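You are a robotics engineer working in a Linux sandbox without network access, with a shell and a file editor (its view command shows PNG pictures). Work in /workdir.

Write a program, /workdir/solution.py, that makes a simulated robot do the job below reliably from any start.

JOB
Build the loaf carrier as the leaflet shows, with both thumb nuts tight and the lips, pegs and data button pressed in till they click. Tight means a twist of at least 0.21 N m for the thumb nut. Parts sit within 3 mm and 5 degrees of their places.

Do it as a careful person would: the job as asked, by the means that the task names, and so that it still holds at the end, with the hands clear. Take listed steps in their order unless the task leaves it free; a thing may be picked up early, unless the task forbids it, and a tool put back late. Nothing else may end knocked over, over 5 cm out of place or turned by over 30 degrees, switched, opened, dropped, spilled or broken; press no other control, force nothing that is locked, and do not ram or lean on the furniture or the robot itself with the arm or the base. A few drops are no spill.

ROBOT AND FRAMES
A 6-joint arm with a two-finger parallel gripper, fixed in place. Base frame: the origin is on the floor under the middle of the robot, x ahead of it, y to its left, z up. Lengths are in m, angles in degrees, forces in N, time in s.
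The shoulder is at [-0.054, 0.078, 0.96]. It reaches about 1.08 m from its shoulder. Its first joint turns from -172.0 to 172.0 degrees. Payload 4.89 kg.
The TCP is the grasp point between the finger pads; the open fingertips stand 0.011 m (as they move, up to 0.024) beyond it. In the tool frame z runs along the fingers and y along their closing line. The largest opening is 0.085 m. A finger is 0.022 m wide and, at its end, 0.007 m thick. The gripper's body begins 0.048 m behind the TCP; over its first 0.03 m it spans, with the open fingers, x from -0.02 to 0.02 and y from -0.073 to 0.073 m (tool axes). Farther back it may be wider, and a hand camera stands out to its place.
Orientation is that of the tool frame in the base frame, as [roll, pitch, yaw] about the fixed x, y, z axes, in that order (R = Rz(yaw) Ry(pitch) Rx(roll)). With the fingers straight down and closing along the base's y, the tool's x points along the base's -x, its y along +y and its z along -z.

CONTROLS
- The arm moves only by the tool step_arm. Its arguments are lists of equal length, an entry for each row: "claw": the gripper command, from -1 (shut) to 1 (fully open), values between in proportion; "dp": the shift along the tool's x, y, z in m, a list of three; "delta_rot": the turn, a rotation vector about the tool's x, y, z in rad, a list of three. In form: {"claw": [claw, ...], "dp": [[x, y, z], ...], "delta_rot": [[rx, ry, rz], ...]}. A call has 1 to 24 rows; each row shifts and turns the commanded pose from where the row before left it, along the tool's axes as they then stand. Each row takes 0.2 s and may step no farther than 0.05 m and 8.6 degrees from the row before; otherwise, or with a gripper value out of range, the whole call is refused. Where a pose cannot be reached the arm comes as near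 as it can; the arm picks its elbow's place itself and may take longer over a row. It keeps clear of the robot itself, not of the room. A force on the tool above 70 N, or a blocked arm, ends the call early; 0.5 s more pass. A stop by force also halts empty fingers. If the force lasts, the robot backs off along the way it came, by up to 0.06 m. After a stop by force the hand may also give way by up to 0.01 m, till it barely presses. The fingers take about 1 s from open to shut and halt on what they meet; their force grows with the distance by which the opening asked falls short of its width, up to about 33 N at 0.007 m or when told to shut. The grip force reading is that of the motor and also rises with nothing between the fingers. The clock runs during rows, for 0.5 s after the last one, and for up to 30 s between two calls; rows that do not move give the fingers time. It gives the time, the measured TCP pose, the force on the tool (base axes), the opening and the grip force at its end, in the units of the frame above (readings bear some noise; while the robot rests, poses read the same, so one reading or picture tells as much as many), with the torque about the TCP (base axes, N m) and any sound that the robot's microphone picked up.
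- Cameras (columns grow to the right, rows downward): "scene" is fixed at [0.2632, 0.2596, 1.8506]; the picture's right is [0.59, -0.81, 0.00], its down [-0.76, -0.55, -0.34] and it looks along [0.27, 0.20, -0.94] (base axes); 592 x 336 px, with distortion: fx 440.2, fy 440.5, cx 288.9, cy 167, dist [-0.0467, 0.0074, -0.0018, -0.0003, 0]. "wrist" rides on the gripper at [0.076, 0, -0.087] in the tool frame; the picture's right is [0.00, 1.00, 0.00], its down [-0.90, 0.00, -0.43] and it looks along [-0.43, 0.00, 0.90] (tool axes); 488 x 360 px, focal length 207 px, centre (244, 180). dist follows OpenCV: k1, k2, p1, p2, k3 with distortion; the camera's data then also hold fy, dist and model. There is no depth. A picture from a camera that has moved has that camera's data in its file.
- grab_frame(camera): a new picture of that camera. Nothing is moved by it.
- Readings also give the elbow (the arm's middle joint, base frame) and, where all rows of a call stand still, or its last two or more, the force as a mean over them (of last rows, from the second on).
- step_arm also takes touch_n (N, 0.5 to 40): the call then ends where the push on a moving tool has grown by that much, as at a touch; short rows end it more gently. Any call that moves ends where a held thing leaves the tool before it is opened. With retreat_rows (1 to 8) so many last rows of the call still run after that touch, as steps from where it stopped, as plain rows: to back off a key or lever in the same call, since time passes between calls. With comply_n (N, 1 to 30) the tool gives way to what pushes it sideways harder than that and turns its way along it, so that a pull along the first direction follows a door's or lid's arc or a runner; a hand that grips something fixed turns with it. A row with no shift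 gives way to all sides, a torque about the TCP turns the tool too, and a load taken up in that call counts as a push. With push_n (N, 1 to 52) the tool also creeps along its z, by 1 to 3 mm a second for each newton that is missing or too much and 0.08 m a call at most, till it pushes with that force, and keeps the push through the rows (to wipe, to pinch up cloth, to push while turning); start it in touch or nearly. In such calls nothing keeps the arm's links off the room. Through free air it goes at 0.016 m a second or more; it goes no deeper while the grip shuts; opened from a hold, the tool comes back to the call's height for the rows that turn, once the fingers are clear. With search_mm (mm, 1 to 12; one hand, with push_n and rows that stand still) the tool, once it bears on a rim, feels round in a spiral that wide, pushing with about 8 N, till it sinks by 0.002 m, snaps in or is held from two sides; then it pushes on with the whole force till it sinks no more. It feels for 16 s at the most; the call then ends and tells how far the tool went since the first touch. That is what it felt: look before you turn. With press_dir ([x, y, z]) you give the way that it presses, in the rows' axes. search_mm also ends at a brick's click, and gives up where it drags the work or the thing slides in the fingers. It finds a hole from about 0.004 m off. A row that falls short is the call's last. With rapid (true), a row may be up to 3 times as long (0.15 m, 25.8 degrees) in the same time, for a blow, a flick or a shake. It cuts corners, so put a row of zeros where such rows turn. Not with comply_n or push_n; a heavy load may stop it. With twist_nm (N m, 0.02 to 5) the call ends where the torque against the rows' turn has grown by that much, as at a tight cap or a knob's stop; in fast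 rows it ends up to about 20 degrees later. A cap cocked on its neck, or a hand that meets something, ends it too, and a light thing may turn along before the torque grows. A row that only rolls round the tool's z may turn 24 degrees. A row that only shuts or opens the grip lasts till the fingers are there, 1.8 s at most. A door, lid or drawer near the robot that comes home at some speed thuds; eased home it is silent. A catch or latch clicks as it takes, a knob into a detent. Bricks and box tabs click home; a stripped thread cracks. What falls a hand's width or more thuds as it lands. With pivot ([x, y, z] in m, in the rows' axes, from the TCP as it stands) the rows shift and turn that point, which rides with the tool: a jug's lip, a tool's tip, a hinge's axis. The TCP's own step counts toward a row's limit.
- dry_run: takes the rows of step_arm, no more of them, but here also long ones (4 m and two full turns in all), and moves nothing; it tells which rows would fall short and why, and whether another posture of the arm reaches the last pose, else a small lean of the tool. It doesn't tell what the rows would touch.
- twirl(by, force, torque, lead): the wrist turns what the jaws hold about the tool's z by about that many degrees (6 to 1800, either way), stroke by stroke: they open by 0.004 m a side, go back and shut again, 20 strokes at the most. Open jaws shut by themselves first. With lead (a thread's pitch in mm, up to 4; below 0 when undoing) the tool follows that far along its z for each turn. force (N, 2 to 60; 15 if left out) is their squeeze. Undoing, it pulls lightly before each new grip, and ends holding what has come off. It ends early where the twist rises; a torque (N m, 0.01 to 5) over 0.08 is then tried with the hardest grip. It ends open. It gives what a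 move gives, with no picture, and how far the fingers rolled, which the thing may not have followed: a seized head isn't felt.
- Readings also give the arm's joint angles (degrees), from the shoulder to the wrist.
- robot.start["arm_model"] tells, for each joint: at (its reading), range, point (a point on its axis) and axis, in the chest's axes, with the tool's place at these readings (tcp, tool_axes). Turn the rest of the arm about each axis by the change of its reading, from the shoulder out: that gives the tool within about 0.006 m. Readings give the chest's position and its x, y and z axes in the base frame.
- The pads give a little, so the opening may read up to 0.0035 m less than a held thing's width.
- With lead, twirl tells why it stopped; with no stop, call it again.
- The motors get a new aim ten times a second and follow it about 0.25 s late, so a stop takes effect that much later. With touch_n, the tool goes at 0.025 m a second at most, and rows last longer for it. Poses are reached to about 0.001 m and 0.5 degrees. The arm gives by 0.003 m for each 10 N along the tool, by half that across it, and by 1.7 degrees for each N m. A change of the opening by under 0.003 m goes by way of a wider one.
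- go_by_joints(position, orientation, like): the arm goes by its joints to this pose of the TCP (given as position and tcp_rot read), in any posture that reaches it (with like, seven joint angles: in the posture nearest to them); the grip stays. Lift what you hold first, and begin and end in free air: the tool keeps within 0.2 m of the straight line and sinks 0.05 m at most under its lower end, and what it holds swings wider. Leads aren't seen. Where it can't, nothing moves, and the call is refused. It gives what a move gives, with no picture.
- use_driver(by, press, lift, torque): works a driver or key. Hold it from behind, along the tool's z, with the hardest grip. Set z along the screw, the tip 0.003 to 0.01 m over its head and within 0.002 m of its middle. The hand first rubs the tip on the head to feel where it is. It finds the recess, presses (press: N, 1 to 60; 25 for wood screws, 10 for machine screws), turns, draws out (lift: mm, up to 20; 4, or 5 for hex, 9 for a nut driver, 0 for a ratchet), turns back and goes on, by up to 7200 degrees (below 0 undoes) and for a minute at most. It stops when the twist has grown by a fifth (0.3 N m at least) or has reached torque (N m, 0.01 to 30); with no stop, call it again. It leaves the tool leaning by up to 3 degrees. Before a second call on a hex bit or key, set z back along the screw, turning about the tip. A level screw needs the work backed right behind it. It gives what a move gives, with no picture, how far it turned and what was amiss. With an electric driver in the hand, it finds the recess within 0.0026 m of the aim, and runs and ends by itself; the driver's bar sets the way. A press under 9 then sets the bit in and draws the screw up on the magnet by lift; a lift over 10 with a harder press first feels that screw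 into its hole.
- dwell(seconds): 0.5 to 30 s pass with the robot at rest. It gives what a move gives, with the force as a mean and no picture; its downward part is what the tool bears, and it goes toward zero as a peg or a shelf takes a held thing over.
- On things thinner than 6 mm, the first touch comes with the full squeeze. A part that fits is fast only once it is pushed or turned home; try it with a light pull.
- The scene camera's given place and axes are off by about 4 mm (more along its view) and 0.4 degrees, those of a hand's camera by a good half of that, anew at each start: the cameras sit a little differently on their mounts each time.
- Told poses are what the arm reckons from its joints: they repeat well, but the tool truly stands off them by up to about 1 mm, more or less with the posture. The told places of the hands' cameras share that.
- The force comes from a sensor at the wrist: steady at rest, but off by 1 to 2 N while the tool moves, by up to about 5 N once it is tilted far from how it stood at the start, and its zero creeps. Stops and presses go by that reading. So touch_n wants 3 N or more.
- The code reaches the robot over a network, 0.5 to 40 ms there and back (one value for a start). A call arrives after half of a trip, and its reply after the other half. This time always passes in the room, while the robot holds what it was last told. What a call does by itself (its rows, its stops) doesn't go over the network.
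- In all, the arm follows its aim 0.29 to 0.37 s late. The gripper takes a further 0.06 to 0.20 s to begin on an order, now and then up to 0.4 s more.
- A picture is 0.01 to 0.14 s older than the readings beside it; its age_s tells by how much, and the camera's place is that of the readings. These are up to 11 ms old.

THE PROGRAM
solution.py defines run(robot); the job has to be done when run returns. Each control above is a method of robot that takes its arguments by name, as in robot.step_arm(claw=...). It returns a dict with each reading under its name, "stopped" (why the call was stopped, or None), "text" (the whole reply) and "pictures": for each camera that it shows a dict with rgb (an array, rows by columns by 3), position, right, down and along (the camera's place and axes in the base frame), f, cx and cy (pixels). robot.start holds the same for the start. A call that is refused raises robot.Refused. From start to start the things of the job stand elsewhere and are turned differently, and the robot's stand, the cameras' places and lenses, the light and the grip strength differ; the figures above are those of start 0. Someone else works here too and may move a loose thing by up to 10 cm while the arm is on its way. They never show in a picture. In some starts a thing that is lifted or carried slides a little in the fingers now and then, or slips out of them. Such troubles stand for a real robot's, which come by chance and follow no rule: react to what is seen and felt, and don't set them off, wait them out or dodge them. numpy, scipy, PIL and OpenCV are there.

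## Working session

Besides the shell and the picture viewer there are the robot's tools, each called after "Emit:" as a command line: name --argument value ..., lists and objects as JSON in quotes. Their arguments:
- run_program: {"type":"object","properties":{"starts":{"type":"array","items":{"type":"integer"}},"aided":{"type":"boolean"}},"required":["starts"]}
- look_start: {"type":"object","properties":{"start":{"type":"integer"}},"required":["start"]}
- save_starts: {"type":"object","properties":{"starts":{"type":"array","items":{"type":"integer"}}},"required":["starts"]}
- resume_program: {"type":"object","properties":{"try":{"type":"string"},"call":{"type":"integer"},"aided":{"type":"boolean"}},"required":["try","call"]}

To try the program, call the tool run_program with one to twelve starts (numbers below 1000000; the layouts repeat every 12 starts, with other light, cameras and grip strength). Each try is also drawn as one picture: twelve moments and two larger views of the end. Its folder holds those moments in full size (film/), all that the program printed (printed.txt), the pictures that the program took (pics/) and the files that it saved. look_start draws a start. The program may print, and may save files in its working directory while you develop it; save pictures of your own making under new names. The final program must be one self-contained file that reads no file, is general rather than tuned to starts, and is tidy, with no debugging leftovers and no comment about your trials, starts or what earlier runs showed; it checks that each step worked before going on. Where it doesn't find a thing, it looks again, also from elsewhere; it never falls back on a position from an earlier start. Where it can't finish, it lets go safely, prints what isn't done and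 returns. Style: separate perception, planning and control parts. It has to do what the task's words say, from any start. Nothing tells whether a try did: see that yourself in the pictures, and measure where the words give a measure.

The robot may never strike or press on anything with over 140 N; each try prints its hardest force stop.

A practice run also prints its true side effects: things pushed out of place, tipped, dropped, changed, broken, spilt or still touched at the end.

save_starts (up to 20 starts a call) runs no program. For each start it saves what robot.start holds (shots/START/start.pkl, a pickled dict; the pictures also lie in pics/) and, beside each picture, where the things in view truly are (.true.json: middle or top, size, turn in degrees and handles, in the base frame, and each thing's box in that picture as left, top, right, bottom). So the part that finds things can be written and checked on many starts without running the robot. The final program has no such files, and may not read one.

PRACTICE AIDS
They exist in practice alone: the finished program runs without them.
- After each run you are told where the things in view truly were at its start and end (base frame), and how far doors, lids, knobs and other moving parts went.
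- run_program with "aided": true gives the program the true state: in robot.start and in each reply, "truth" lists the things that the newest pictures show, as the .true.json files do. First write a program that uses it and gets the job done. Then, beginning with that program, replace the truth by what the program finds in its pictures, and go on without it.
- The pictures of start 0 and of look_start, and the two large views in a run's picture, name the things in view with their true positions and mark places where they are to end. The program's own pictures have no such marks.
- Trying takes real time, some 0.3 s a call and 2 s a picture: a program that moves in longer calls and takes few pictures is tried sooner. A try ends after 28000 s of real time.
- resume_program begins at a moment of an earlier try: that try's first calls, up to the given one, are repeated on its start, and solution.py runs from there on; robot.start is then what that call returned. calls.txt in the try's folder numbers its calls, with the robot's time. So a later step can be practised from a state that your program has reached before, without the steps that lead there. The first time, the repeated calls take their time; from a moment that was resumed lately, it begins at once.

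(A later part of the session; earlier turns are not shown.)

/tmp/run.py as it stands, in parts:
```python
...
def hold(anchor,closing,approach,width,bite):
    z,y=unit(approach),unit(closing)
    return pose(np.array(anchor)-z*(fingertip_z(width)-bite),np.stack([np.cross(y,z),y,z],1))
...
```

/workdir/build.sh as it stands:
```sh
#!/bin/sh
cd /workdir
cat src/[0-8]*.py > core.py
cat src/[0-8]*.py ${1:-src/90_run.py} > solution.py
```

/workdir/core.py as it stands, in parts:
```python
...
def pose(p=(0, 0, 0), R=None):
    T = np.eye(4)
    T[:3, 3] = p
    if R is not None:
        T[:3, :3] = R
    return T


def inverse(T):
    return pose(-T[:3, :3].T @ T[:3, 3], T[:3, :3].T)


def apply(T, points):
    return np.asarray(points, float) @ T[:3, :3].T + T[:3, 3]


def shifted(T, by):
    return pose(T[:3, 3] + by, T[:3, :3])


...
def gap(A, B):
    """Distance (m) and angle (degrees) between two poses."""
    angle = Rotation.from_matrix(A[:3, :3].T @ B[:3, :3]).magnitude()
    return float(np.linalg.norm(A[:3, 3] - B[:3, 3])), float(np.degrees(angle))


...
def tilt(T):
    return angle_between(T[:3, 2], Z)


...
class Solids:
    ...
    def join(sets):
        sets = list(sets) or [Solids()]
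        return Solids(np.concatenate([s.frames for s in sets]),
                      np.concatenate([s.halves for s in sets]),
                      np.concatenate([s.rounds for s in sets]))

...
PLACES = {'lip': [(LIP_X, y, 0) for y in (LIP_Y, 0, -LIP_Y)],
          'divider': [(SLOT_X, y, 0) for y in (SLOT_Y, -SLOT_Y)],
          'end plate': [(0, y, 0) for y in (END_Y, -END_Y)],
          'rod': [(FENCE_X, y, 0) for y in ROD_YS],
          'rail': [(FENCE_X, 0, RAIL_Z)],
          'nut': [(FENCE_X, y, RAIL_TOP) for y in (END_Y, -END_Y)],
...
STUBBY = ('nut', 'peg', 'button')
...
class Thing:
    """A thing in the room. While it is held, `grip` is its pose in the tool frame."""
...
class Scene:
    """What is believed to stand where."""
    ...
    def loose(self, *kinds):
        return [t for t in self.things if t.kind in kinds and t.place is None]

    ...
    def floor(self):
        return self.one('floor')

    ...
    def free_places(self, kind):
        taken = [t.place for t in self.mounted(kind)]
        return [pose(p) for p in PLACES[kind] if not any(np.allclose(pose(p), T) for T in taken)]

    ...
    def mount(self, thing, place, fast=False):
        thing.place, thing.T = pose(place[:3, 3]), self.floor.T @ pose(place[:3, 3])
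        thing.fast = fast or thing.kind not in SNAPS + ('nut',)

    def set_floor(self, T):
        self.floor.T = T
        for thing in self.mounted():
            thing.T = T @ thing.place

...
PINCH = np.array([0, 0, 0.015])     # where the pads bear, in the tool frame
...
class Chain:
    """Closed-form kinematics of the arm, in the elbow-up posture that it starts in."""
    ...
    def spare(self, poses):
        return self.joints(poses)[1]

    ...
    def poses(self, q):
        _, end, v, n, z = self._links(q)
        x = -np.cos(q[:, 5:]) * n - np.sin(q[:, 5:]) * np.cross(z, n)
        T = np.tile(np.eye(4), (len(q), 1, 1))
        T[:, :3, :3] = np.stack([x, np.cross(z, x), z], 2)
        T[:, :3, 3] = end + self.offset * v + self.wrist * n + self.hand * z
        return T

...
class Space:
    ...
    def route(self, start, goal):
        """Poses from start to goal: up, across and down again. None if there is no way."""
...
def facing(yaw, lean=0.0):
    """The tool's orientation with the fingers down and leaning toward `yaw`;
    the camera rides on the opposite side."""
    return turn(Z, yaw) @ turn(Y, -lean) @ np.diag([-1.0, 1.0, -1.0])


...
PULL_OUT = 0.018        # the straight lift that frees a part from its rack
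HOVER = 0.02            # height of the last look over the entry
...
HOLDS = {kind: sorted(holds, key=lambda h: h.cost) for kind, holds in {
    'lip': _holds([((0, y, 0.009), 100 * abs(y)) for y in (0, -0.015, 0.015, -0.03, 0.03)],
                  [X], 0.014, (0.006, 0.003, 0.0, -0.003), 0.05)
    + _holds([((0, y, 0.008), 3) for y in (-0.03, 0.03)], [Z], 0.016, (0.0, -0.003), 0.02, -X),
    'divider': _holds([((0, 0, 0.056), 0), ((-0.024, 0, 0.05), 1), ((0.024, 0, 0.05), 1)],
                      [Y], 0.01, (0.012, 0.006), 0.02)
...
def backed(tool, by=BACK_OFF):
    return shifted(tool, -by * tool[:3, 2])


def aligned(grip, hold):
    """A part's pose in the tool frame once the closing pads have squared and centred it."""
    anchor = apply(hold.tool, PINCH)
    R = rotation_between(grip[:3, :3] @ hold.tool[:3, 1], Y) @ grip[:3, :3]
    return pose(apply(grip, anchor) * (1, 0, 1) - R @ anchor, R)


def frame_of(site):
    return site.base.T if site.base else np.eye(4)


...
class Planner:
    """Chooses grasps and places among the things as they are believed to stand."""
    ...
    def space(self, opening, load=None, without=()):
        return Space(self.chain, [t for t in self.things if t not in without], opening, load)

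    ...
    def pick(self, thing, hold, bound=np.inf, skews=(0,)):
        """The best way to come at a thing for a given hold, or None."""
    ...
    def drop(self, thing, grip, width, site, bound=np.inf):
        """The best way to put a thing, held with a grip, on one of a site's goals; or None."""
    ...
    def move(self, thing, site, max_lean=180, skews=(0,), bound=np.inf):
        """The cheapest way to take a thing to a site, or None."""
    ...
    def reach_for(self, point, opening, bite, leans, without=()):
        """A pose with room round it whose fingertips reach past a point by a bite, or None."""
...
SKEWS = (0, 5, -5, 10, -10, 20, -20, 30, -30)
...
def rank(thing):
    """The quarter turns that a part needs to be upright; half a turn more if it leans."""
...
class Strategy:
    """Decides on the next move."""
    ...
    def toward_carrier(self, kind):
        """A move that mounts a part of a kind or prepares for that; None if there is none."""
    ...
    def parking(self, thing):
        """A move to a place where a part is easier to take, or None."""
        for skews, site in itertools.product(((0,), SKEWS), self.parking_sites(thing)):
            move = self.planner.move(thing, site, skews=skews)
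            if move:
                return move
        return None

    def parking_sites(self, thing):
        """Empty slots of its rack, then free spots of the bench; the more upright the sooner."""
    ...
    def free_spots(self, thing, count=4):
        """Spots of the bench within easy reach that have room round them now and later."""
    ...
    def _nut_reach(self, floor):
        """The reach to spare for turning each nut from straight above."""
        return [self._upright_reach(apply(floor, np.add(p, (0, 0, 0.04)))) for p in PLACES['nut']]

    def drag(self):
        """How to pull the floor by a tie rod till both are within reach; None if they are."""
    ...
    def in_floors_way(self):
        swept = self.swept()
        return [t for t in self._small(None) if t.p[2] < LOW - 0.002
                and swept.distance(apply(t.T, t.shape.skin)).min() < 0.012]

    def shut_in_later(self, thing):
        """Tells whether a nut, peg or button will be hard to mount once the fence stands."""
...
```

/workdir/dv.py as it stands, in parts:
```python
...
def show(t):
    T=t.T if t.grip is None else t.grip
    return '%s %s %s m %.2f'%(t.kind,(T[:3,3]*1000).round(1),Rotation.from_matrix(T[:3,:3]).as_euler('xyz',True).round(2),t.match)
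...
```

View /workdir/start0/pics/000_scene.png

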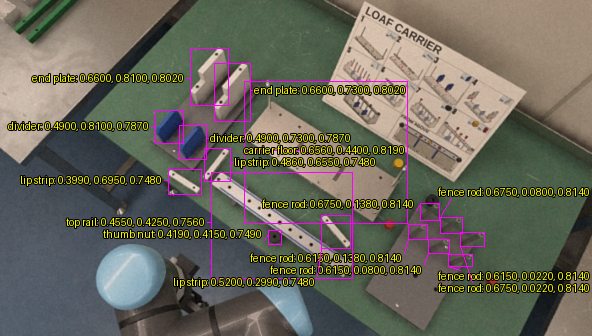

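```bash
cd /workdir; ls /tmp/all*.pkl; ls shots | head -30; cat > t13.py <<'EOF'
from dv import *
import time,sys,pickle
start=pickle.load(open('shots/0/start.pkl','rb'))
def world(s):
    err,W,bench=pickle.load(open(f'/tmp/all{s}.pkl','rb'))
    return Scene([Thing(k,T) for k,T in W],bench)
def execute(sc,P,tool,move,log):
    t=move.thing; pk=move.pick
    r=P.space(pk.opening).route(tool,backed(pk.tool))
    t.T=t.T@pk.spin; t.grip=aligned(inverse(pk.tool)@t.T,move.hold)
    up=shifted(pk.tool,PULL_OUT*Z)
    d=P.drop(t,t.grip,move.hold.width,move.site)
    if d is None: log.append('NODROP'); t.grip=None; return tool
    seat=frame_of(move.site)@d.goal@d.spin@inverse(t.grip)
    r2=P.space(move.hold.width,t).route(up,shifted(seat,(move.site.entry+HOVER)*Z))
    t.grip=None
    if move.site.base is sc.floor: sc.mount(t,d.goal,True)
    else: t.T=frame_of(move.site)@d.goal
    log.append('%s%s c%.1f l%.0f%s%s'%(t.kind[:3],'' if t.place is not None else '>'+(move.site.base.kind if move.site.base else 'bench'),move.cost,move.hold.lean,'' if r else ' NOROUTE1','' if r2 else ' NOROUTE2'))
    return backed(seat)
if __name__=='__main__':
  for s in map(int,sys.argv[1:]):
    sc=world(s); c=Chain(start); P=Planner(c,sc.things); S=Strategy(P,sc); log=[]; t0=time.time()
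    tool=pose((0.5,0.3,1.05),facing(0))
    for kind in PLACES:
        n=0
        while sc.free_places(kind) and n<10:
            n+=1; t1=time.time(); m=S.toward_carrier(kind)
            if not m: log.append('STUCK '+kind); break
            tool=execute(sc,P,tool,m,log)
            if time.time()-t1>3: log[-1]+=' (%.0fs)'%(time.time()-t1)
        if kind=='lip':
            for t in S.in_floors_way():
                m=S.parking(t); log.append('way')
                if m: tool=execute(sc,P,tool,m,log)
                else: log.append('NOPARK')
            d=S.drag()
            if d:
                log.append('DRAG %s c%s spare %s'%((d.shift*1000).round(),np.round(gap(sc.floor.T,d.poses[-1]),3),np.round(S._nut_reach(d.poses[-1]),3)))
                for h in (0.03,0.06,0.133):
                    T=P.reach_for(apply(sc.floor.T,d.rod+h*Z),0.03,0.008,(0,15,30,45))
                    if T is not None: log.append('h%.2f l%.0f'%(h,180-tilt(T))); break
                else: log.append('NOGRIP')
                sc.set_floor(d.poses[-1])
            for t in sc.loose(*STUBBY):
                if S.shut_in_later(t):
                    m=S.parking(t); log.append('early')
                    if m: tool=execute(sc,P,tool,m,log)
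                    else: log.append('NOPARK')
    print(s,'%.0fs'%(time.time()-t0),' | '.join(log),flush=True)
EOF
./build.sh e6.py; (python t13.py 12 13 14 15 16 17 > /tmp/o1 2>&1 &  python t13.py 18 19 20 21 22 23 > /tmp/o2 2>&1; wait); cat /tmp/o1 /tmp/o2
```

```text
/tmp/all12.pkl
/tmp/all13.pkl
/tmp/all14.pkl
/tmp/all15.pkl
/tmp/all16.pkl
/tmp/all17.pkl
/tmp/all18.pkl
/tmp/all19.pkl
/tmp/all20.pkl
/tmp/all21.pkl
/tmp/all22.pkl
/tmp/all23.pkl
0
1
10
11
2
3
4
5
6
7
8
9
12 6s lip c0.6 l0 | lip c0.2 l0 | lip c1.8 l0 | DRAG [-15. -13.  -0.] c[0.017 1.613] spare [0.018 0.214] | h0.03 l30 | div c0.1 l0 | div c0.6 l15 | end c0.5 l25 | end c3.6 l55 | rod c0.0 l0 | rod c0.0 l0 | rod c0.0 l0 | rod c0.0 l0 | rod c0.1 l0 | rod c0.1 l0 | rai c4.0 l0 | nut c0.1 l0 | nut c1.7 l0 | but c0.9 l7 | peg c0.0 l0 | peg c3.2 l7
13 12s lip c0.2 l0 | lip c3.1 l7 | lip>bench c9.2 l35 | lip c0.2 l0 | DRAG [-66. -25.  -0.] c[0.047 8.32 ] spare [0.018 0.143] | h0.03 l30 | early | NOPARK | div c0.1 l0 | div c0.6 l15 | end c0.7 l35 | end c4.8 l55 | rod c0.0 l0 | rod c0.0 l0 | rod c0.0 l0 | rod c0.0 l0 | rod c0.1 l0 | rod c0.1 l0 | rai c0.3 l0 | nut c0.0 l0 | nut c1.7 l0 | but c0.8 l0 | peg c0.0 l0 | peg>bench c7.5 l90 | peg c7.4 l45
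14 7s lip c5.1 l0 | lip c6.7 l35 | lip>bench c11.5 l25 | lip c0.2 l0 | div c0.1 l0 | div c0.6 l15 | end c0.5 l25 | end c3.6 l55 | rod c0.0 l0 | rod c0.0 l0 | rod c0.0 l0 | rod c0.0 l0 | rod c0.1 l0 | rod c0.1 l0 | rai c0.2 l0 | nut c0.0 l0 | nut>bench c0.5 l0 | nut>bench c0.0 l0 | nut>bench c0.0 l0 | nut>bench c0.0 l0 | nut>bench c0.0 l0 | nut>bench c0.0 l0 | nut>bench c0.0 l0 | nut>bench c0.0 l0 | nut>bench c0.0 l0 | but c0.1 l0 | peg c0.3 l0 | peg c0.0 l0
15 3s lip c0.1 l0 | lip c0.2 l0 | lip c1.2 l0 | div c0.1 l0 | div c0.4 l7 | end c0.5 l25 | end c1.4 l45 | rod c0.0 l0 | rod c0.0 l0 | rod c0.0 l0 | rod c0.0 l0 | rod c0.1 l0 | rod c0.1 l0 | rai c0.2 l0 | nut c0.0 l0 | nut>bench c0.0 l0 | nut>bench c0.0 l0 | nut>bench c0.0 l0 | nut>bench c0.0 l0 | nut>bench c0.0 l0 | nut>bench c0.0 l0 | nut>bench c0.0 l0 | nut>bench c0.0 l0 | nut>bench c0.0 l0 | but c0.0 l0 | peg c0.0 l0 | peg c0.0 l0
16 4s lip c0.3 l0 | lip c3.0 l0 | lip c0.1 l0 | DRAG [-44. -25.  -0.] c[0.039 5.218] spare [0.019 0.154] | h0.03 l30 | div c0.1 l0 | div c0.6 l15 | end c0.7 l35 | end c4.9 l55 | rod c0.0 l0 | rod c0.0 l0 | rod c0.0 l0 | rod c0.0 l0 | rod c0.1 l0 | rod c0.1 l0 | rai c0.3 l0 | nut c0.0 l0 | nut c1.6 l0 | but c0.0 l0 | peg c0.0 l0 | peg c0.0 l0
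17 4s lip c0.2 l0 | lip c0.2 l0 | lip c0.2 l0 | DRAG [-28. -23.  -0.] c[0.031 3.032] spare [0.018 0.22 ] | h0.03 l30 | div c0.1 l0 | div c0.6 l15 | end c0.5 l25 | end c3.4 l55 | rod c0.0 l0 | rod c0.0 l0 | rod c0.0 l0 | rod c0.0 l0 | rod c0.1 l0 | rod c0.1 l0 | rai c0.2 l0 | nut c0.0 l0 | nut c1.7 l0 | but c0.0 l0 | peg c1.7 l7 | peg c0.5 l7
18 5s lip c1.3 l0 | lip c0.8 l7 | lip c11.6 l35 | DRAG [-76. -15.  -0.] c[ 0.046 10.053] spare [0.02  0.139] | h0.03 l30 | div c0.4 l7 | div c0.9 l35 | end c1.6 l55 | STUCK end plate | rod c0.0 l0 | rod c0.0 l0 | rod c0.0 l0 | rod c0.0 l0 | rod c0.1 l0 | rod c0.1 l0 | rai c0.2 l0 | nut c0.3 l0 | nut>bench c0.6 l7 | nut c1.5 l0 | but c0.0 l0 | peg c0.0 l0 | peg c0.0 l0
19 3s lip c0.1 l0 | lip c2.0 l0 | lip c0.2 l0 | div c0.1 l0 | div c0.1 l0 | end c0.2 l7 | end c0.7 l35 | rod c0.0 l0 | rod c0.0 l0 | rod c0.0 l0 | rod c0.0 l0 | rod c0.1 l0 | rod c0.1 l0 | rai c0.2 l0 | nut c0.7 l0 | nut c5.0 l0 | but c0.3 l0 | peg c0.0 l0 | peg c0.0 l0
20 7s lip c1.9 l0 | lip c0.2 l0 | nut>bench c0.0 l0 | lip c0.3 l0 | DRAG [-29. -37.  -0.] c[0.043 3.003] spare [0.018 0.221] | h0.03 l30 | early | nut>bench c10.5 l150 | div c0.1 l0 | div c1.1 l45 | end c0.9 l45 | end>bench c8.7 l55 | end c0.2 l7 | rod c0.0 l0 | rod c0.0 l0 | rod c0.0 l0 | rod c0.0 l0 | rod c0.1 l0 | rod c0.1 l0 | rai c0.2 l0 | nut c0.0 l0 | nut>bench c1.6 l25 | nut c1.7 l0 | but c0.0 l0 | peg c0.0 l0 | peg c0.3 l0
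21 19s lip c1.9 l0 | lip c2.5 l7 | lip c5.3 l25 | early | NOPARK | early | peg>rod rack c7.7 l70 | div c0.1 l0 | div c0.1 l0 | end c0.1 l0 | end c0.1 l0 | rod c0.0 l0 | rod c0.0 l0 | rod c0.0 l0 | rod c0.0 l0 | rod c0.1 l0 | rod c0.1 l0 | rai c0.3 l0 | nut c0.0 l0 | nut>bench c0.9 l7 | nut c0.0 l0 | but c0.3 l0 | peg c0.0 l0 | peg c0.0 l0
22 5s lip c3.3 l0 | lip c0.1 l0 | lip c4.1 l0 | div c0.1 l0 | div c0.4 l7 | end c0.3 l15 | end c1.1 l45 | rod c0.0 l0 | rod c0.0 l0 | rod c0.0 l0 | rod c0.0 l0 | rod c0.1 l0 | rod c0.1 l0 | rai c0.2 l0 | nut c0.0 l0 | nut>bench c0.1 l0 | nut c0.0 l0 | but c0.0 l0 | peg c2.7 l7 | peg c0.0 l0
23 3s lip c0.2 l0 | lip c0.2 l0 | nut>bench c0.0 l0 | lip c0.3 l0 | div c0.1 l0 | div c0.4 l0 | end c0.4 l15 | end c3.9 l45 | rod c0.0 l0 | rod c0.0 l0 | rod c0.0 l0 | rod c0.0 l0 | rod c0.1 l0 | rod c0.2 l0 | rai c0.2 l0 | nut c0.0 l0 | nut c0.0 l0 | but c0.4 l7 | peg c0.0 l0 | peg c0.1 l0
```

```bash
cd /workdir; cat > t14.py <<'EOF'
from t13 import *
for s in (18,20):
    sc=world(s); c=Chain(start); P=Planner(c,sc.things); S=Strategy(P,sc)
    for t in sc.loose('end plate'): print(show(t))
    a,t=sorted(sc.loose('end plate'),key=lambda t:t.p[1]); sc.things.remove(a)
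    for d in sc.loose('divider'): sc.things.remove(d)
    out=[]
    for h in HOLDS['end plate']:
        p=P.pick(t,h,np.inf,SKEWS)
        if p: out.append((h.cost+p.cost,h,p))
    out.sort(key=lambda o:o[0])
    for cst,h,p in out[:8]: print('%.1f'%cst,h.lean.__round__(),apply(h.tool,PINCH).round(3),p.opening,c.spare(p.tool).round(3),(inverse(t.T)@p.tool)[:3,1].round(2))
    print([ (x.base and x.base.kind,len(x.goals)) for x in S.parking_sites(t)], S.free_spots(t))
for s in (13,21):
    sc=world(s)
    for t in sc.loose(*STUBBY,'rod rack','rest'): print(s,show(t),rank(t) if t.kind in STUBBY else '')
EOF
python t14.py
```

```text
end plate [759.9 729.8 743.9] [ 0.   -0.    0.24] m 0.00
end plate [760.1 809.8 744. ] [-0.  -0.   0.2] m 0.00
9.8 55 [-0.041  0.     0.052] 0.048 [0.015] [-0.34  0.94  0.  ]
10.6 45 [-0.041  0.     0.051] 0.048 [0.008] [-0.34  0.94  0.  ]
10.8 55 [-0.041  0.     0.052] 0.048 [0.015] [ 0.34 -0.94 -0.  ]
10.8 55 [0.001 0.    0.094] 0.048 [0.009] [-0.5   0.87  0.  ]
10.9 55 [-0.045  0.     0.055] 0.048 [0.017] [-0.34  0.94  0.  ]
11.1 55 [-0.048  0.     0.059] 0.048 [0.019] [-0.34  0.94  0.  ]
11.3 45 [-0.041  0.     0.051] 0.048 [0.008] [ 0.34 -0.94 -0.  ]
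11.6 55 [-0.003  0.     0.097] 0.048 [0.012] [-0.5   0.87  0.  ]
[] []
end plate [660.4 780.7 743.9] [ 0.   -0.    0.32] m 0.00
end plate [660.3 860.8 744. ] [ 0.  -0.   0.2] m 0.00
8.7 55 [0.001 0.    0.094] 0.048 [0.004] [-0.34  0.94  0.  ]
9.0 55 [-0.041  0.     0.052] 0.048 [0.021] [-0.34  0.94  0.  ]
9.4 45 [-0.041  0.     0.051] 0.048 [0.016] [-0.34  0.94  0.  ]
9.5 55 [0.001 0.    0.094] 0.048 [0.004] [ 0.34 -0.94 -0.  ]
9.7 55 [-0.041  0.     0.052] 0.048 [0.021] [ 0.34 -0.94 -0.  ]
9.9 45 [-0.041  0.     0.051] 0.048 [0.016] [ 0.34 -0.94 -0.  ]
9.9 55 [-0.003  0.     0.097] 0.048 [0.007] [-0.34  0.94  0.  ]
10.0 70 [0.002 0.    0.096] 0.048 [0.017] [-0.5   0.87  0.  ]
[(None, 16)] [array([ 0.82163646, -0.03200004]), array([0.82163646, 0.02799996])]
13 rest [555.  374.8 752. ] [-0.   0.  -0.1] m 0.00 
13 rod rack [669.9  29.8 755.9] [-0.   -0.   -0.01] m 0.00 
13 nut [ 703.1 -106.3  739.4] [ 0.   -0.    0.01] m 0.00 0.0
13 nut [863.8  32.9 739.5] [-0.   -0.    0.06] m 0.00 0.0
13 peg [ 619.6 -106.5  746.9] [-0. -0.  0.] m 0.00 0.0
13 peg [818.9  66.5 750. ] [-17.13  90.     0.  ] m 0.00 1.0
13 button [830.8 106.8 747.2] [-0.  0.  0.] m 0.00 0.0
21 rest [407.1 123.8 752. ] [-0.    0.    0.04] m 0.00 
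21 rod rack [ 521.5 -220.8  755.9] [-0.   -0.   -0.02] m 0.00 
21 nut [ 700.8 -115.7  739.6] [ 0.   -0.    0.21] m 0.00 0.0
21 nut [ 625.6 -122.   739.5] [-0.   -0.    0.03] m 0.00 0.0
21 peg [ 494.7 -364.1  746.9] [-0. -0. -0.] m 0.00 0.0
21 peg [ 382.1 -285.5  749.6] [  0.19 -90.     0.  ] m 0.00 1.0
21 button [ 396.5 -127.2  746.8] [-0. -0.  0.] m 0.00 0.0<sys>:0: UserWarning: Gimbal lock detected. Setting third angle to zero since it is not possible to uniquely determine all angles.
```

```bash
cd /workdir; cat runs/013_start10/printed.txt | cut -c1-330 | tail -32; grep -h -i "heard" runs/*/printed.txt | cut -c1-250 | head -8; cat runs/011_start7/printed.txt | cut -c1-200 | grep -v "^hand\|^was\|^track" | head -60
```

```text
track 0.75 nut [458.8 265.1 738.9] [-0.    0.   -2.04] sup 1.00 n 65
at         t49.9 [459.1 264.7 769.6] [-179.9, -0.2, 177.7] F [0.1 0.1 0.8] T [-0.01, 0.04, 0.01] w48.3 g0.1
err [-0.0003  0.0004 -0.0001]
shut       t51.3 [459.  264.7 769.7] [-179.9, -0.2, 178.2] F [0.2 0.1 0.8] T [0.0, 0.02, 0.0] w31.5 g42.8
was nut [ 0.1  0.  30.8] [-180.     0.2 -180. ] sup 1.00 n 65
hand 0.70 nut [-0.3  0.  32.1] [ 180.      0.24 -180.  ] sup 0.94 n 62
hand 0.72 nut [-1.2  0.1 33.2] [179.99   0.51 180.  ] sup 0.95 n 124
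track 0.81 floor [627.4 431.4 756.5] [-0.01 -0.01  4.13] sup 0.88 n 417
over       t59.8 [686.8 239.8 934.2] [179.7, -0.8, -175.9] F [0.1 0.2 0.2] T [-0.05, 0.04, 0.01] w31.5 g42.6
err [-0.0003 -0.0006  0.0005]
q6 5.084926005715022
probe 12.0 t61.8 [687.6 239.4 925.7] [179.7, -0.8, -175.9] F [ 1.3 -0.7  0.1] T [0.03, 0.06, 0.0] w31.5 g43.5 stopped in row 7: the force on the tool changed by as much as was asked; the commanded pose now lies on the row's line, as far along as the tool got
roll 4.7   t63.6 [687.4 239.4 918.4] [-179.6, 0.0, 93.9] F [ 2.3 -2.2  0.3] T [-0.14, -0.13, 0.04] w31.5 g42.9
roll 4.4   t65.5 [687.7 239.2 918.1] [-179.7, 0.3, 14.0] F [ 2.5 -1.5  5.6] T [-0.15, 0.01, 0.05] w31.5 g42.6 out of reach, approached as far as the arm can: row 6 (row 6: joint 6 at its end (1 is at the shoulder); short by 0.0 m and 10.0 degrees)
pull 4.4   t67.0 [687.6 239.2 918.1] [-179.7, 0.2, 13.9] F [ 3.7 -1.2  0.2] T [-0.07, 0.03, 0.06] w31.5 g43.0
probe 4.4  t68.2 [687.6 239.2 918.1] [-179.6, 0.2, 13.9] F [0.5 0.  1.2] T [-0.07, -0.04, 0.0] w31.5 g43.1 stopped in row 3: the force on the tool changed by as much as was asked; the commanded pose now lies on the row's line, as far along as the tool got
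twirl 4.2  t107.0 [687.1 238.9 917.9] [179.3, -1.0, -165.9] F [0.2 0.1 0.2] T [-0.04, 0.04, 0.0] w47.5 g0.0 fingers rolled: 360.0 strokes: 4
twirl 2.0  t175.5 [687.3 238.6 915.7] [-179.7, 0.0, 33.9] F [-0.1  0.1  0.5] T [-0.04, 0.01, 0.0] w47.1 g0.1 fingers rolled: 1060.0 strokes: 7
twirl 1.9  t236.9 [687.5 239.1 915.6] [179.1, -0.8, 149.2] F [ 0.2 -0.2  0.2] T [0.04, 0.05, 0.0] w46.7 g0.1 fingers rolled: 645.0 strokes: 6 stopped: the twist at the wrist rose to the torque asked for
down       t246.6 [706.  466.5 768.6] [179.9, -0.1, -176.1] F [-0.1 -0.4  0.6] T [0.05, 0.0, 0.0] w0.0 g34.5
push       t247.9 [698.4 465.5 769.2] [179.9, 0.6, -176.2] F [13.5  1.8  0.2] T [0.05, -0.11, -0.01] w0.0 g32.3
push       t249.1 [687.4 465.3 770.4] [179.8, 0.8, -176.1] F [14.8  2.3  1.9] T [-0.02, -0.24, 0.02] w0.0 g32.3
push       t250.4 [675.1 464.4 771.2] [179.8, 0.9, -176.1] F [14.8  2.   1.1] T [0.14, -0.2, 0.02] w0.0 g35.1
up         t253.5 [677.5 465.2 818.1] [179.9, 0.0, -176.1] F [ 0.3  0.  -0.6] T [0.02, 0.01, -0.01] w0.0 g34.4
down -0.9  t95.2 [593.1 502.4 783.5] [179.6, 0.1, -89.9] F [ 0.9 -5.   4.8] T [0.16, 0.02, -0.02] w14.0 g32.8 heard: snap
down -0.6  t156.0 [592.7 374.2 783.3] [-179.9, 0.2, -90.0] F [ 1.4 -5.1  4.9] T [-0.04, 0.1, 0.0] w14.0 g33.0 heard: snap
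down -0.7  t221.1 [592.3 246.2 782.9] [-179.8, 0.0, -90.2] F [ 0.6 -0.1  1.7] T [-0.17, 0.09, 0.01] w14.0 g32.7 heard: snap
probe 0.0  t66.3 [568.9 456.9 784.8] [179.9, 0.5, -86.0] F [ 4.1 -0.9 -2. ] T [-0.12, -0.04, 0.05] w14.1 g42.8 heard: snap stopped in row 10: the force on the tool changed by as much as was asked; the commanded pose now lies on the row's line, as far
{'stopped': "stopped in row 10: the force on the tool changed by as much as was asked; the commanded pose now lies on the row's line, as far along as the tool got", 't': 66.3, 'position': [0.5689, 0.4569, 0.7848], 'tcp_rot': [179.9, 0.5, -86.0], 'for
drag       t68.4 [565.2 456.6 786.2] [-179.5, 1.2, -85.6] F [14.2  0.5 -1.2] T [-0.09, -0.17, 0.21] w14.1 g42.0 heard: pop
twirl 15.8 t101.4 [670.  240.4 926.8] [-179.1, 0.3, 94.9] F [-0.1  0.4  0.4] T [-0.06, -0.07, 0.02] w47.1 g0.0 heard: thud fingers rolled: 90.0 strokes: 2
{'stopped': None, 't': 101.4, 'position': [0.67, 0.2404, 0.9268], 'tcp_rot': [-179.1, 0.3, 94.9], 'force': [-0.5, 0.3, 0.0], 'mean force': [-0.13, 0.36, 0.37], 'torque': [-0.06, -0.07, 0.02], 'width': 0.0471, 'grip_force': 0.0, 'joint angles': [9.8, 
at         t507.9 [454.4 374.5 770.4] [179.5, 0.0, -89.9] F [ 0.5 -0.7  0.1] T [0.1, 0.11, 0.0] w56.4 g0.2
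err [-0.0003  0.0001 -0.0003]
shut       t509.9 [454.4 374.6 770.4] [179.5, 0.0, -89.9] F [ 0.4 -0.8  0.4] T [-0.12, 0.05, -0.08] w40.0 g32.3
over       t518.6 [693.8 376.3 920.3] [179.8, 0.0, -90.2] F [ 0.3 -0.6 -3.4] T [0.08, 0.09, 0.01] w40.0 g32.4
err [ 0.0005 -0.0001 -0.0002]
probe 24.4 t520.4 [694.1 376.5 915.5] [179.8, 0.0, -90.2] F [ 0.6 -0.7 -1.8] T [0.07, 0.07, -0.04] w40.0 g32.7 stopped in row 6: the force on the tool changed by as much as was asked; the commanded po
probe 24.4 t522.0 [694.1 376.5 915.5] [179.7, 0.0, -90.2] F [ 0.7 -0.3 -2.1] T [0.02, 0.07, 0.0] w40.0 g33.0 stopped in row 5: the force on the tool changed by as much as was asked; the commanded pose
probe 24.4 t523.6 [694.1 376.5 915.5] [179.7, 0.0, -90.2] F [ 0.8 -0.4 -2.3] T [0.05, 0.07, -0.02] w40.0 g32.3 stopped in row 5: the force on the tool changed by as much as was asked; the commanded po
probe 24.4 t525.5 [694.1 376.5 915.5] [179.7, 0.0, -90.2] F [ 0.9 -0.7 -1.6] T [0.1, 0.09, 0.0] w40.0 g31.8 stopped in row 7: the force on the tool changed by as much as was asked; the commanded pose 
opened     t526.6 [694.1 376.6 915.5] [179.8, 0.0, -90.2] F [ 0.3 -0.7 -0.2] T [0.1, 0.04, -0.01] w48.4 g0.1
at         t534.8 [770.3 342.2 773.1] [179.9, 0.1, -29.3] F [ 0.3 -0.4  0. ] T [0.05, 0.05, 0.0] w40.7 g0.1
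err [-0.0001 -0.0005  0.    ]
shut       t536.3 [770.3 342.3 773.1] [179.9, 0.1, -28.8] F [ 0.4 -0.4  0.2] T [0.05, 0.06, 0.0] w23.9 g33.0
over       t548.4 [694.6 377.7 925.2] [-179.7, -0.8, -164.9] F [ 1.2 -1.1 18.4] T [0.21, 0.06, -0.02] w23.9 g33.4
err [-0.0008 -0.0002 -0.0051]
probe 16.5 t549.6 [694.7 377.7 925.6] [-179.8, -0.9, -164.9] F [ 0.  -0.6  2.1] T [0.13, 0.0, -0.01] w23.9 g32.4 stopped in row 3: the force on the tool changed by as much as was asked; the commanded 
probe 16.5 t551.1 [694.3 377.5 925.6] [-179.8, -1.1, -164.9] F [ 0.5 -0.7  1.5] T [0.12, 0.05, -0.03] w23.9 g32.3 stopped in row 5: the force on the tool changed by as much as was asked; the commanded
probe 16.5 t553.2 [694.  377.4 925.6] [180.0, -1.1, -164.9] F [ 0.9 -0.7  1.8] T [0.09, 0.06, -0.01] w23.9 g33.2 stopped in row 8: the force on the tool changed by as much as was asked; the commanded 
probe 14.0 t556.0 [694.3 377.7 923.1] [179.8, -1.4, -164.8] F [ 0.8 -0.6 -0.1] T [0.08, 0.11, -0.03] w23.9 g32.7 stopped in row 11: the force on the tool changed by as much as was asked; the commanded
opened     t557.1 [693.2 377.  922.9] [-179.7, -1.4, -165.4] F [ 0.7 -0.7 -0.1] T [0.08, 0.1, -0.02] w31.6 g0.1
at         t565.3 [504.8 203.7 772.9] [180.0, -0.1, -171.2] F [ 0.1 -0.6 -0.1] T [0.08, 0.05, 0.0] w36.4 g0.0
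err [ 0.0003 -0.0003  0.0003]
shut       t566.8 [504.8 203.7 772.9] [180.0, -0.1, -171.2] F [ 0.2 -0.6  0. ] T [0.02, 0.05, -0.01] w20.0 g33.2
over       t578.0 [698.  316.1 929.8] [179.5, 1.0, -150.0] F [ 1.3 15.8 28.8] T [0.52, 0.0, 0.02] w20.0 g32.8
err [-0.0012 -0.0033 -0.0098]
probe 21.0 t579.1 [698.5 315.1 930. ] [179.5, 0.8, -150.1] F [-1.3 -0.3  2.5] T [0.02, 0.13, -0.01] w20.0 g32.4 stopped in row 3: the force on the tool changed by as much as was asked; the commanded p
probe 5.1  t582.2 [698.6 315.6 914.1] [179.6, 0.9, -150.1] F [ 0.5 -0.4  1.3] T [0.06, 0.04, 0.01] w20.0 g32.2 stopped in row 13: the force on the tool changed by as much as was asked; the commanded p
probe 4.9  t583.9 [698.7 315.6 913.9] [179.6, 1.1, -150.1] F [-2.6 -1.1 18.4] T [0.02, 0.1, 0.02] w20.0 g32.6
probe 4.9  t584.8 [698.8 315.6 913.9] [179.6, 1.1, -150.1] F [-2.4 -1.2 18.4] T [0.04, 0.06, 0.02] w20.0 g32.9
opened     t586.7 [698.8 315.6 914. ] [179.6, 1.1, -150.1] F [ 0.3 -0.6  0.5] T [0.04, 0.07, -0.01] w28.4 g0.0
resync (0.009210998699882515, 0.5099018891296176)
Traceback (most recent call last):
  File "solution.py", line 1402, in run
    t=s.of('nut')[0]; goal,seat=fetch(s,t,PLACES['nut'][1]); probe(s,seat,4); s.save('nut.pkl'); s.look()
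                                ~~~~~^^^^^^^^^^^^^^^^^^^^^^
  File "solution.py", line 1353, in fetch
    pick,hold=P.transfer(t,[G()],ENTRY[t.kind],0 if t.kind=='nut' else 40)
    ^^^^^^^^^
TypeError: cannot unpack non-iterable NoneType object
```

```bash
cd /workdir; grep -h "^{'stopped" runs/*/printed.txt | cut -c1-1500 | head -3; cat runs/011_start7/printed.txt | cut -c1-170 | head -5; grep -h -B3 -A12 "end plate" runs/01[01]_start7/printed.txt | cut -c1-170 | head -70
```

```text
{'stopped': None, 't': 2.2, 'position': [0.4997, 0.3491, 1.0794], 'tcp_rot': [-180.0, -0.1, 180.0], 'force': [-0.9, 0.3, 0.2], 'torque': [-0.04, -0.11, 0.0], 'width': 0.0853, 'grip_force': 0.0, 'joint angles': [24.6, 7.9, 0.0, 90.9, 98.6, 89.9, 24.6], 'elbow': [0.11, 0.0309, 1.3811], "joints allow a turn about the tool's z of": [150.0, -200.0], 'chest position': [0.0, 0.0, 0.9599], 'chest axes': [[1.0, -0.0001, 0.0], [0.0001, 1.0, 0.0], [0.0, 0.0, 1.0]], 'pictures': []}
{'stopped': None, 'text': 'taken', 'taken': '', 'pictures': ['wrist']}
{'stopped': "stopped in row 10: the force on the tool changed by as much as was asked; the commanded pose now lies on the row's line, as far along as the tool got", 't': 66.3, 'position': [0.5689, 0.4569, 0.7848], 'tcp_rot': [179.9, 0.5, -86.0], 'force': [4.1, -0.9, -2.0], 'torque': [-0.12, -0.04, 0.05], 'width': 0.0141, 'grip_force': 42.8, 'joint angles': [30.4, 40.2, 0.0, 91.0, 131.3, 89.5, -63.6], 'elbow': [0.293, 0.1451, 1.2848], "joints allow a turn about the tool's z of": [230.0, -110.0], 'chest position': [0.0001, -0.0, 0.96], 'chest axes': [[1.0, 0.0, -0.0001], [0.0, 1.0, 0.0], [0.0001, 0.0, 1.0]], 'heard': 'snap', 'stopped in row 10': "the force on the tool changed by as much as was asked; the commanded pose now lies on the row's line, as far along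 as the tool got"}
track 0.94 rail [453.9 374.6 751.4] [  0.02  -0.53 179.98] sup 0.92 n 182
at         t507.9 [454.4 374.5 770.4] [179.5, 0.0, -89.9] F [ 0.5 -0.7  0.1] T [0.1, 0.11, 0.0] w56.4 g0.2
err [-0.0003  0.0001 -0.0003]
shut       t509.9 [454.4 374.6 770.4] [179.5, 0.0, -89.9] F [ 0.4 -0.8  0.4] T [-0.12, 0.05, -0.08] w40.0 g32.3
was rail [-0.  0. 19.] [-179.98    0.     90.  ] sup 0.92 n 182
```

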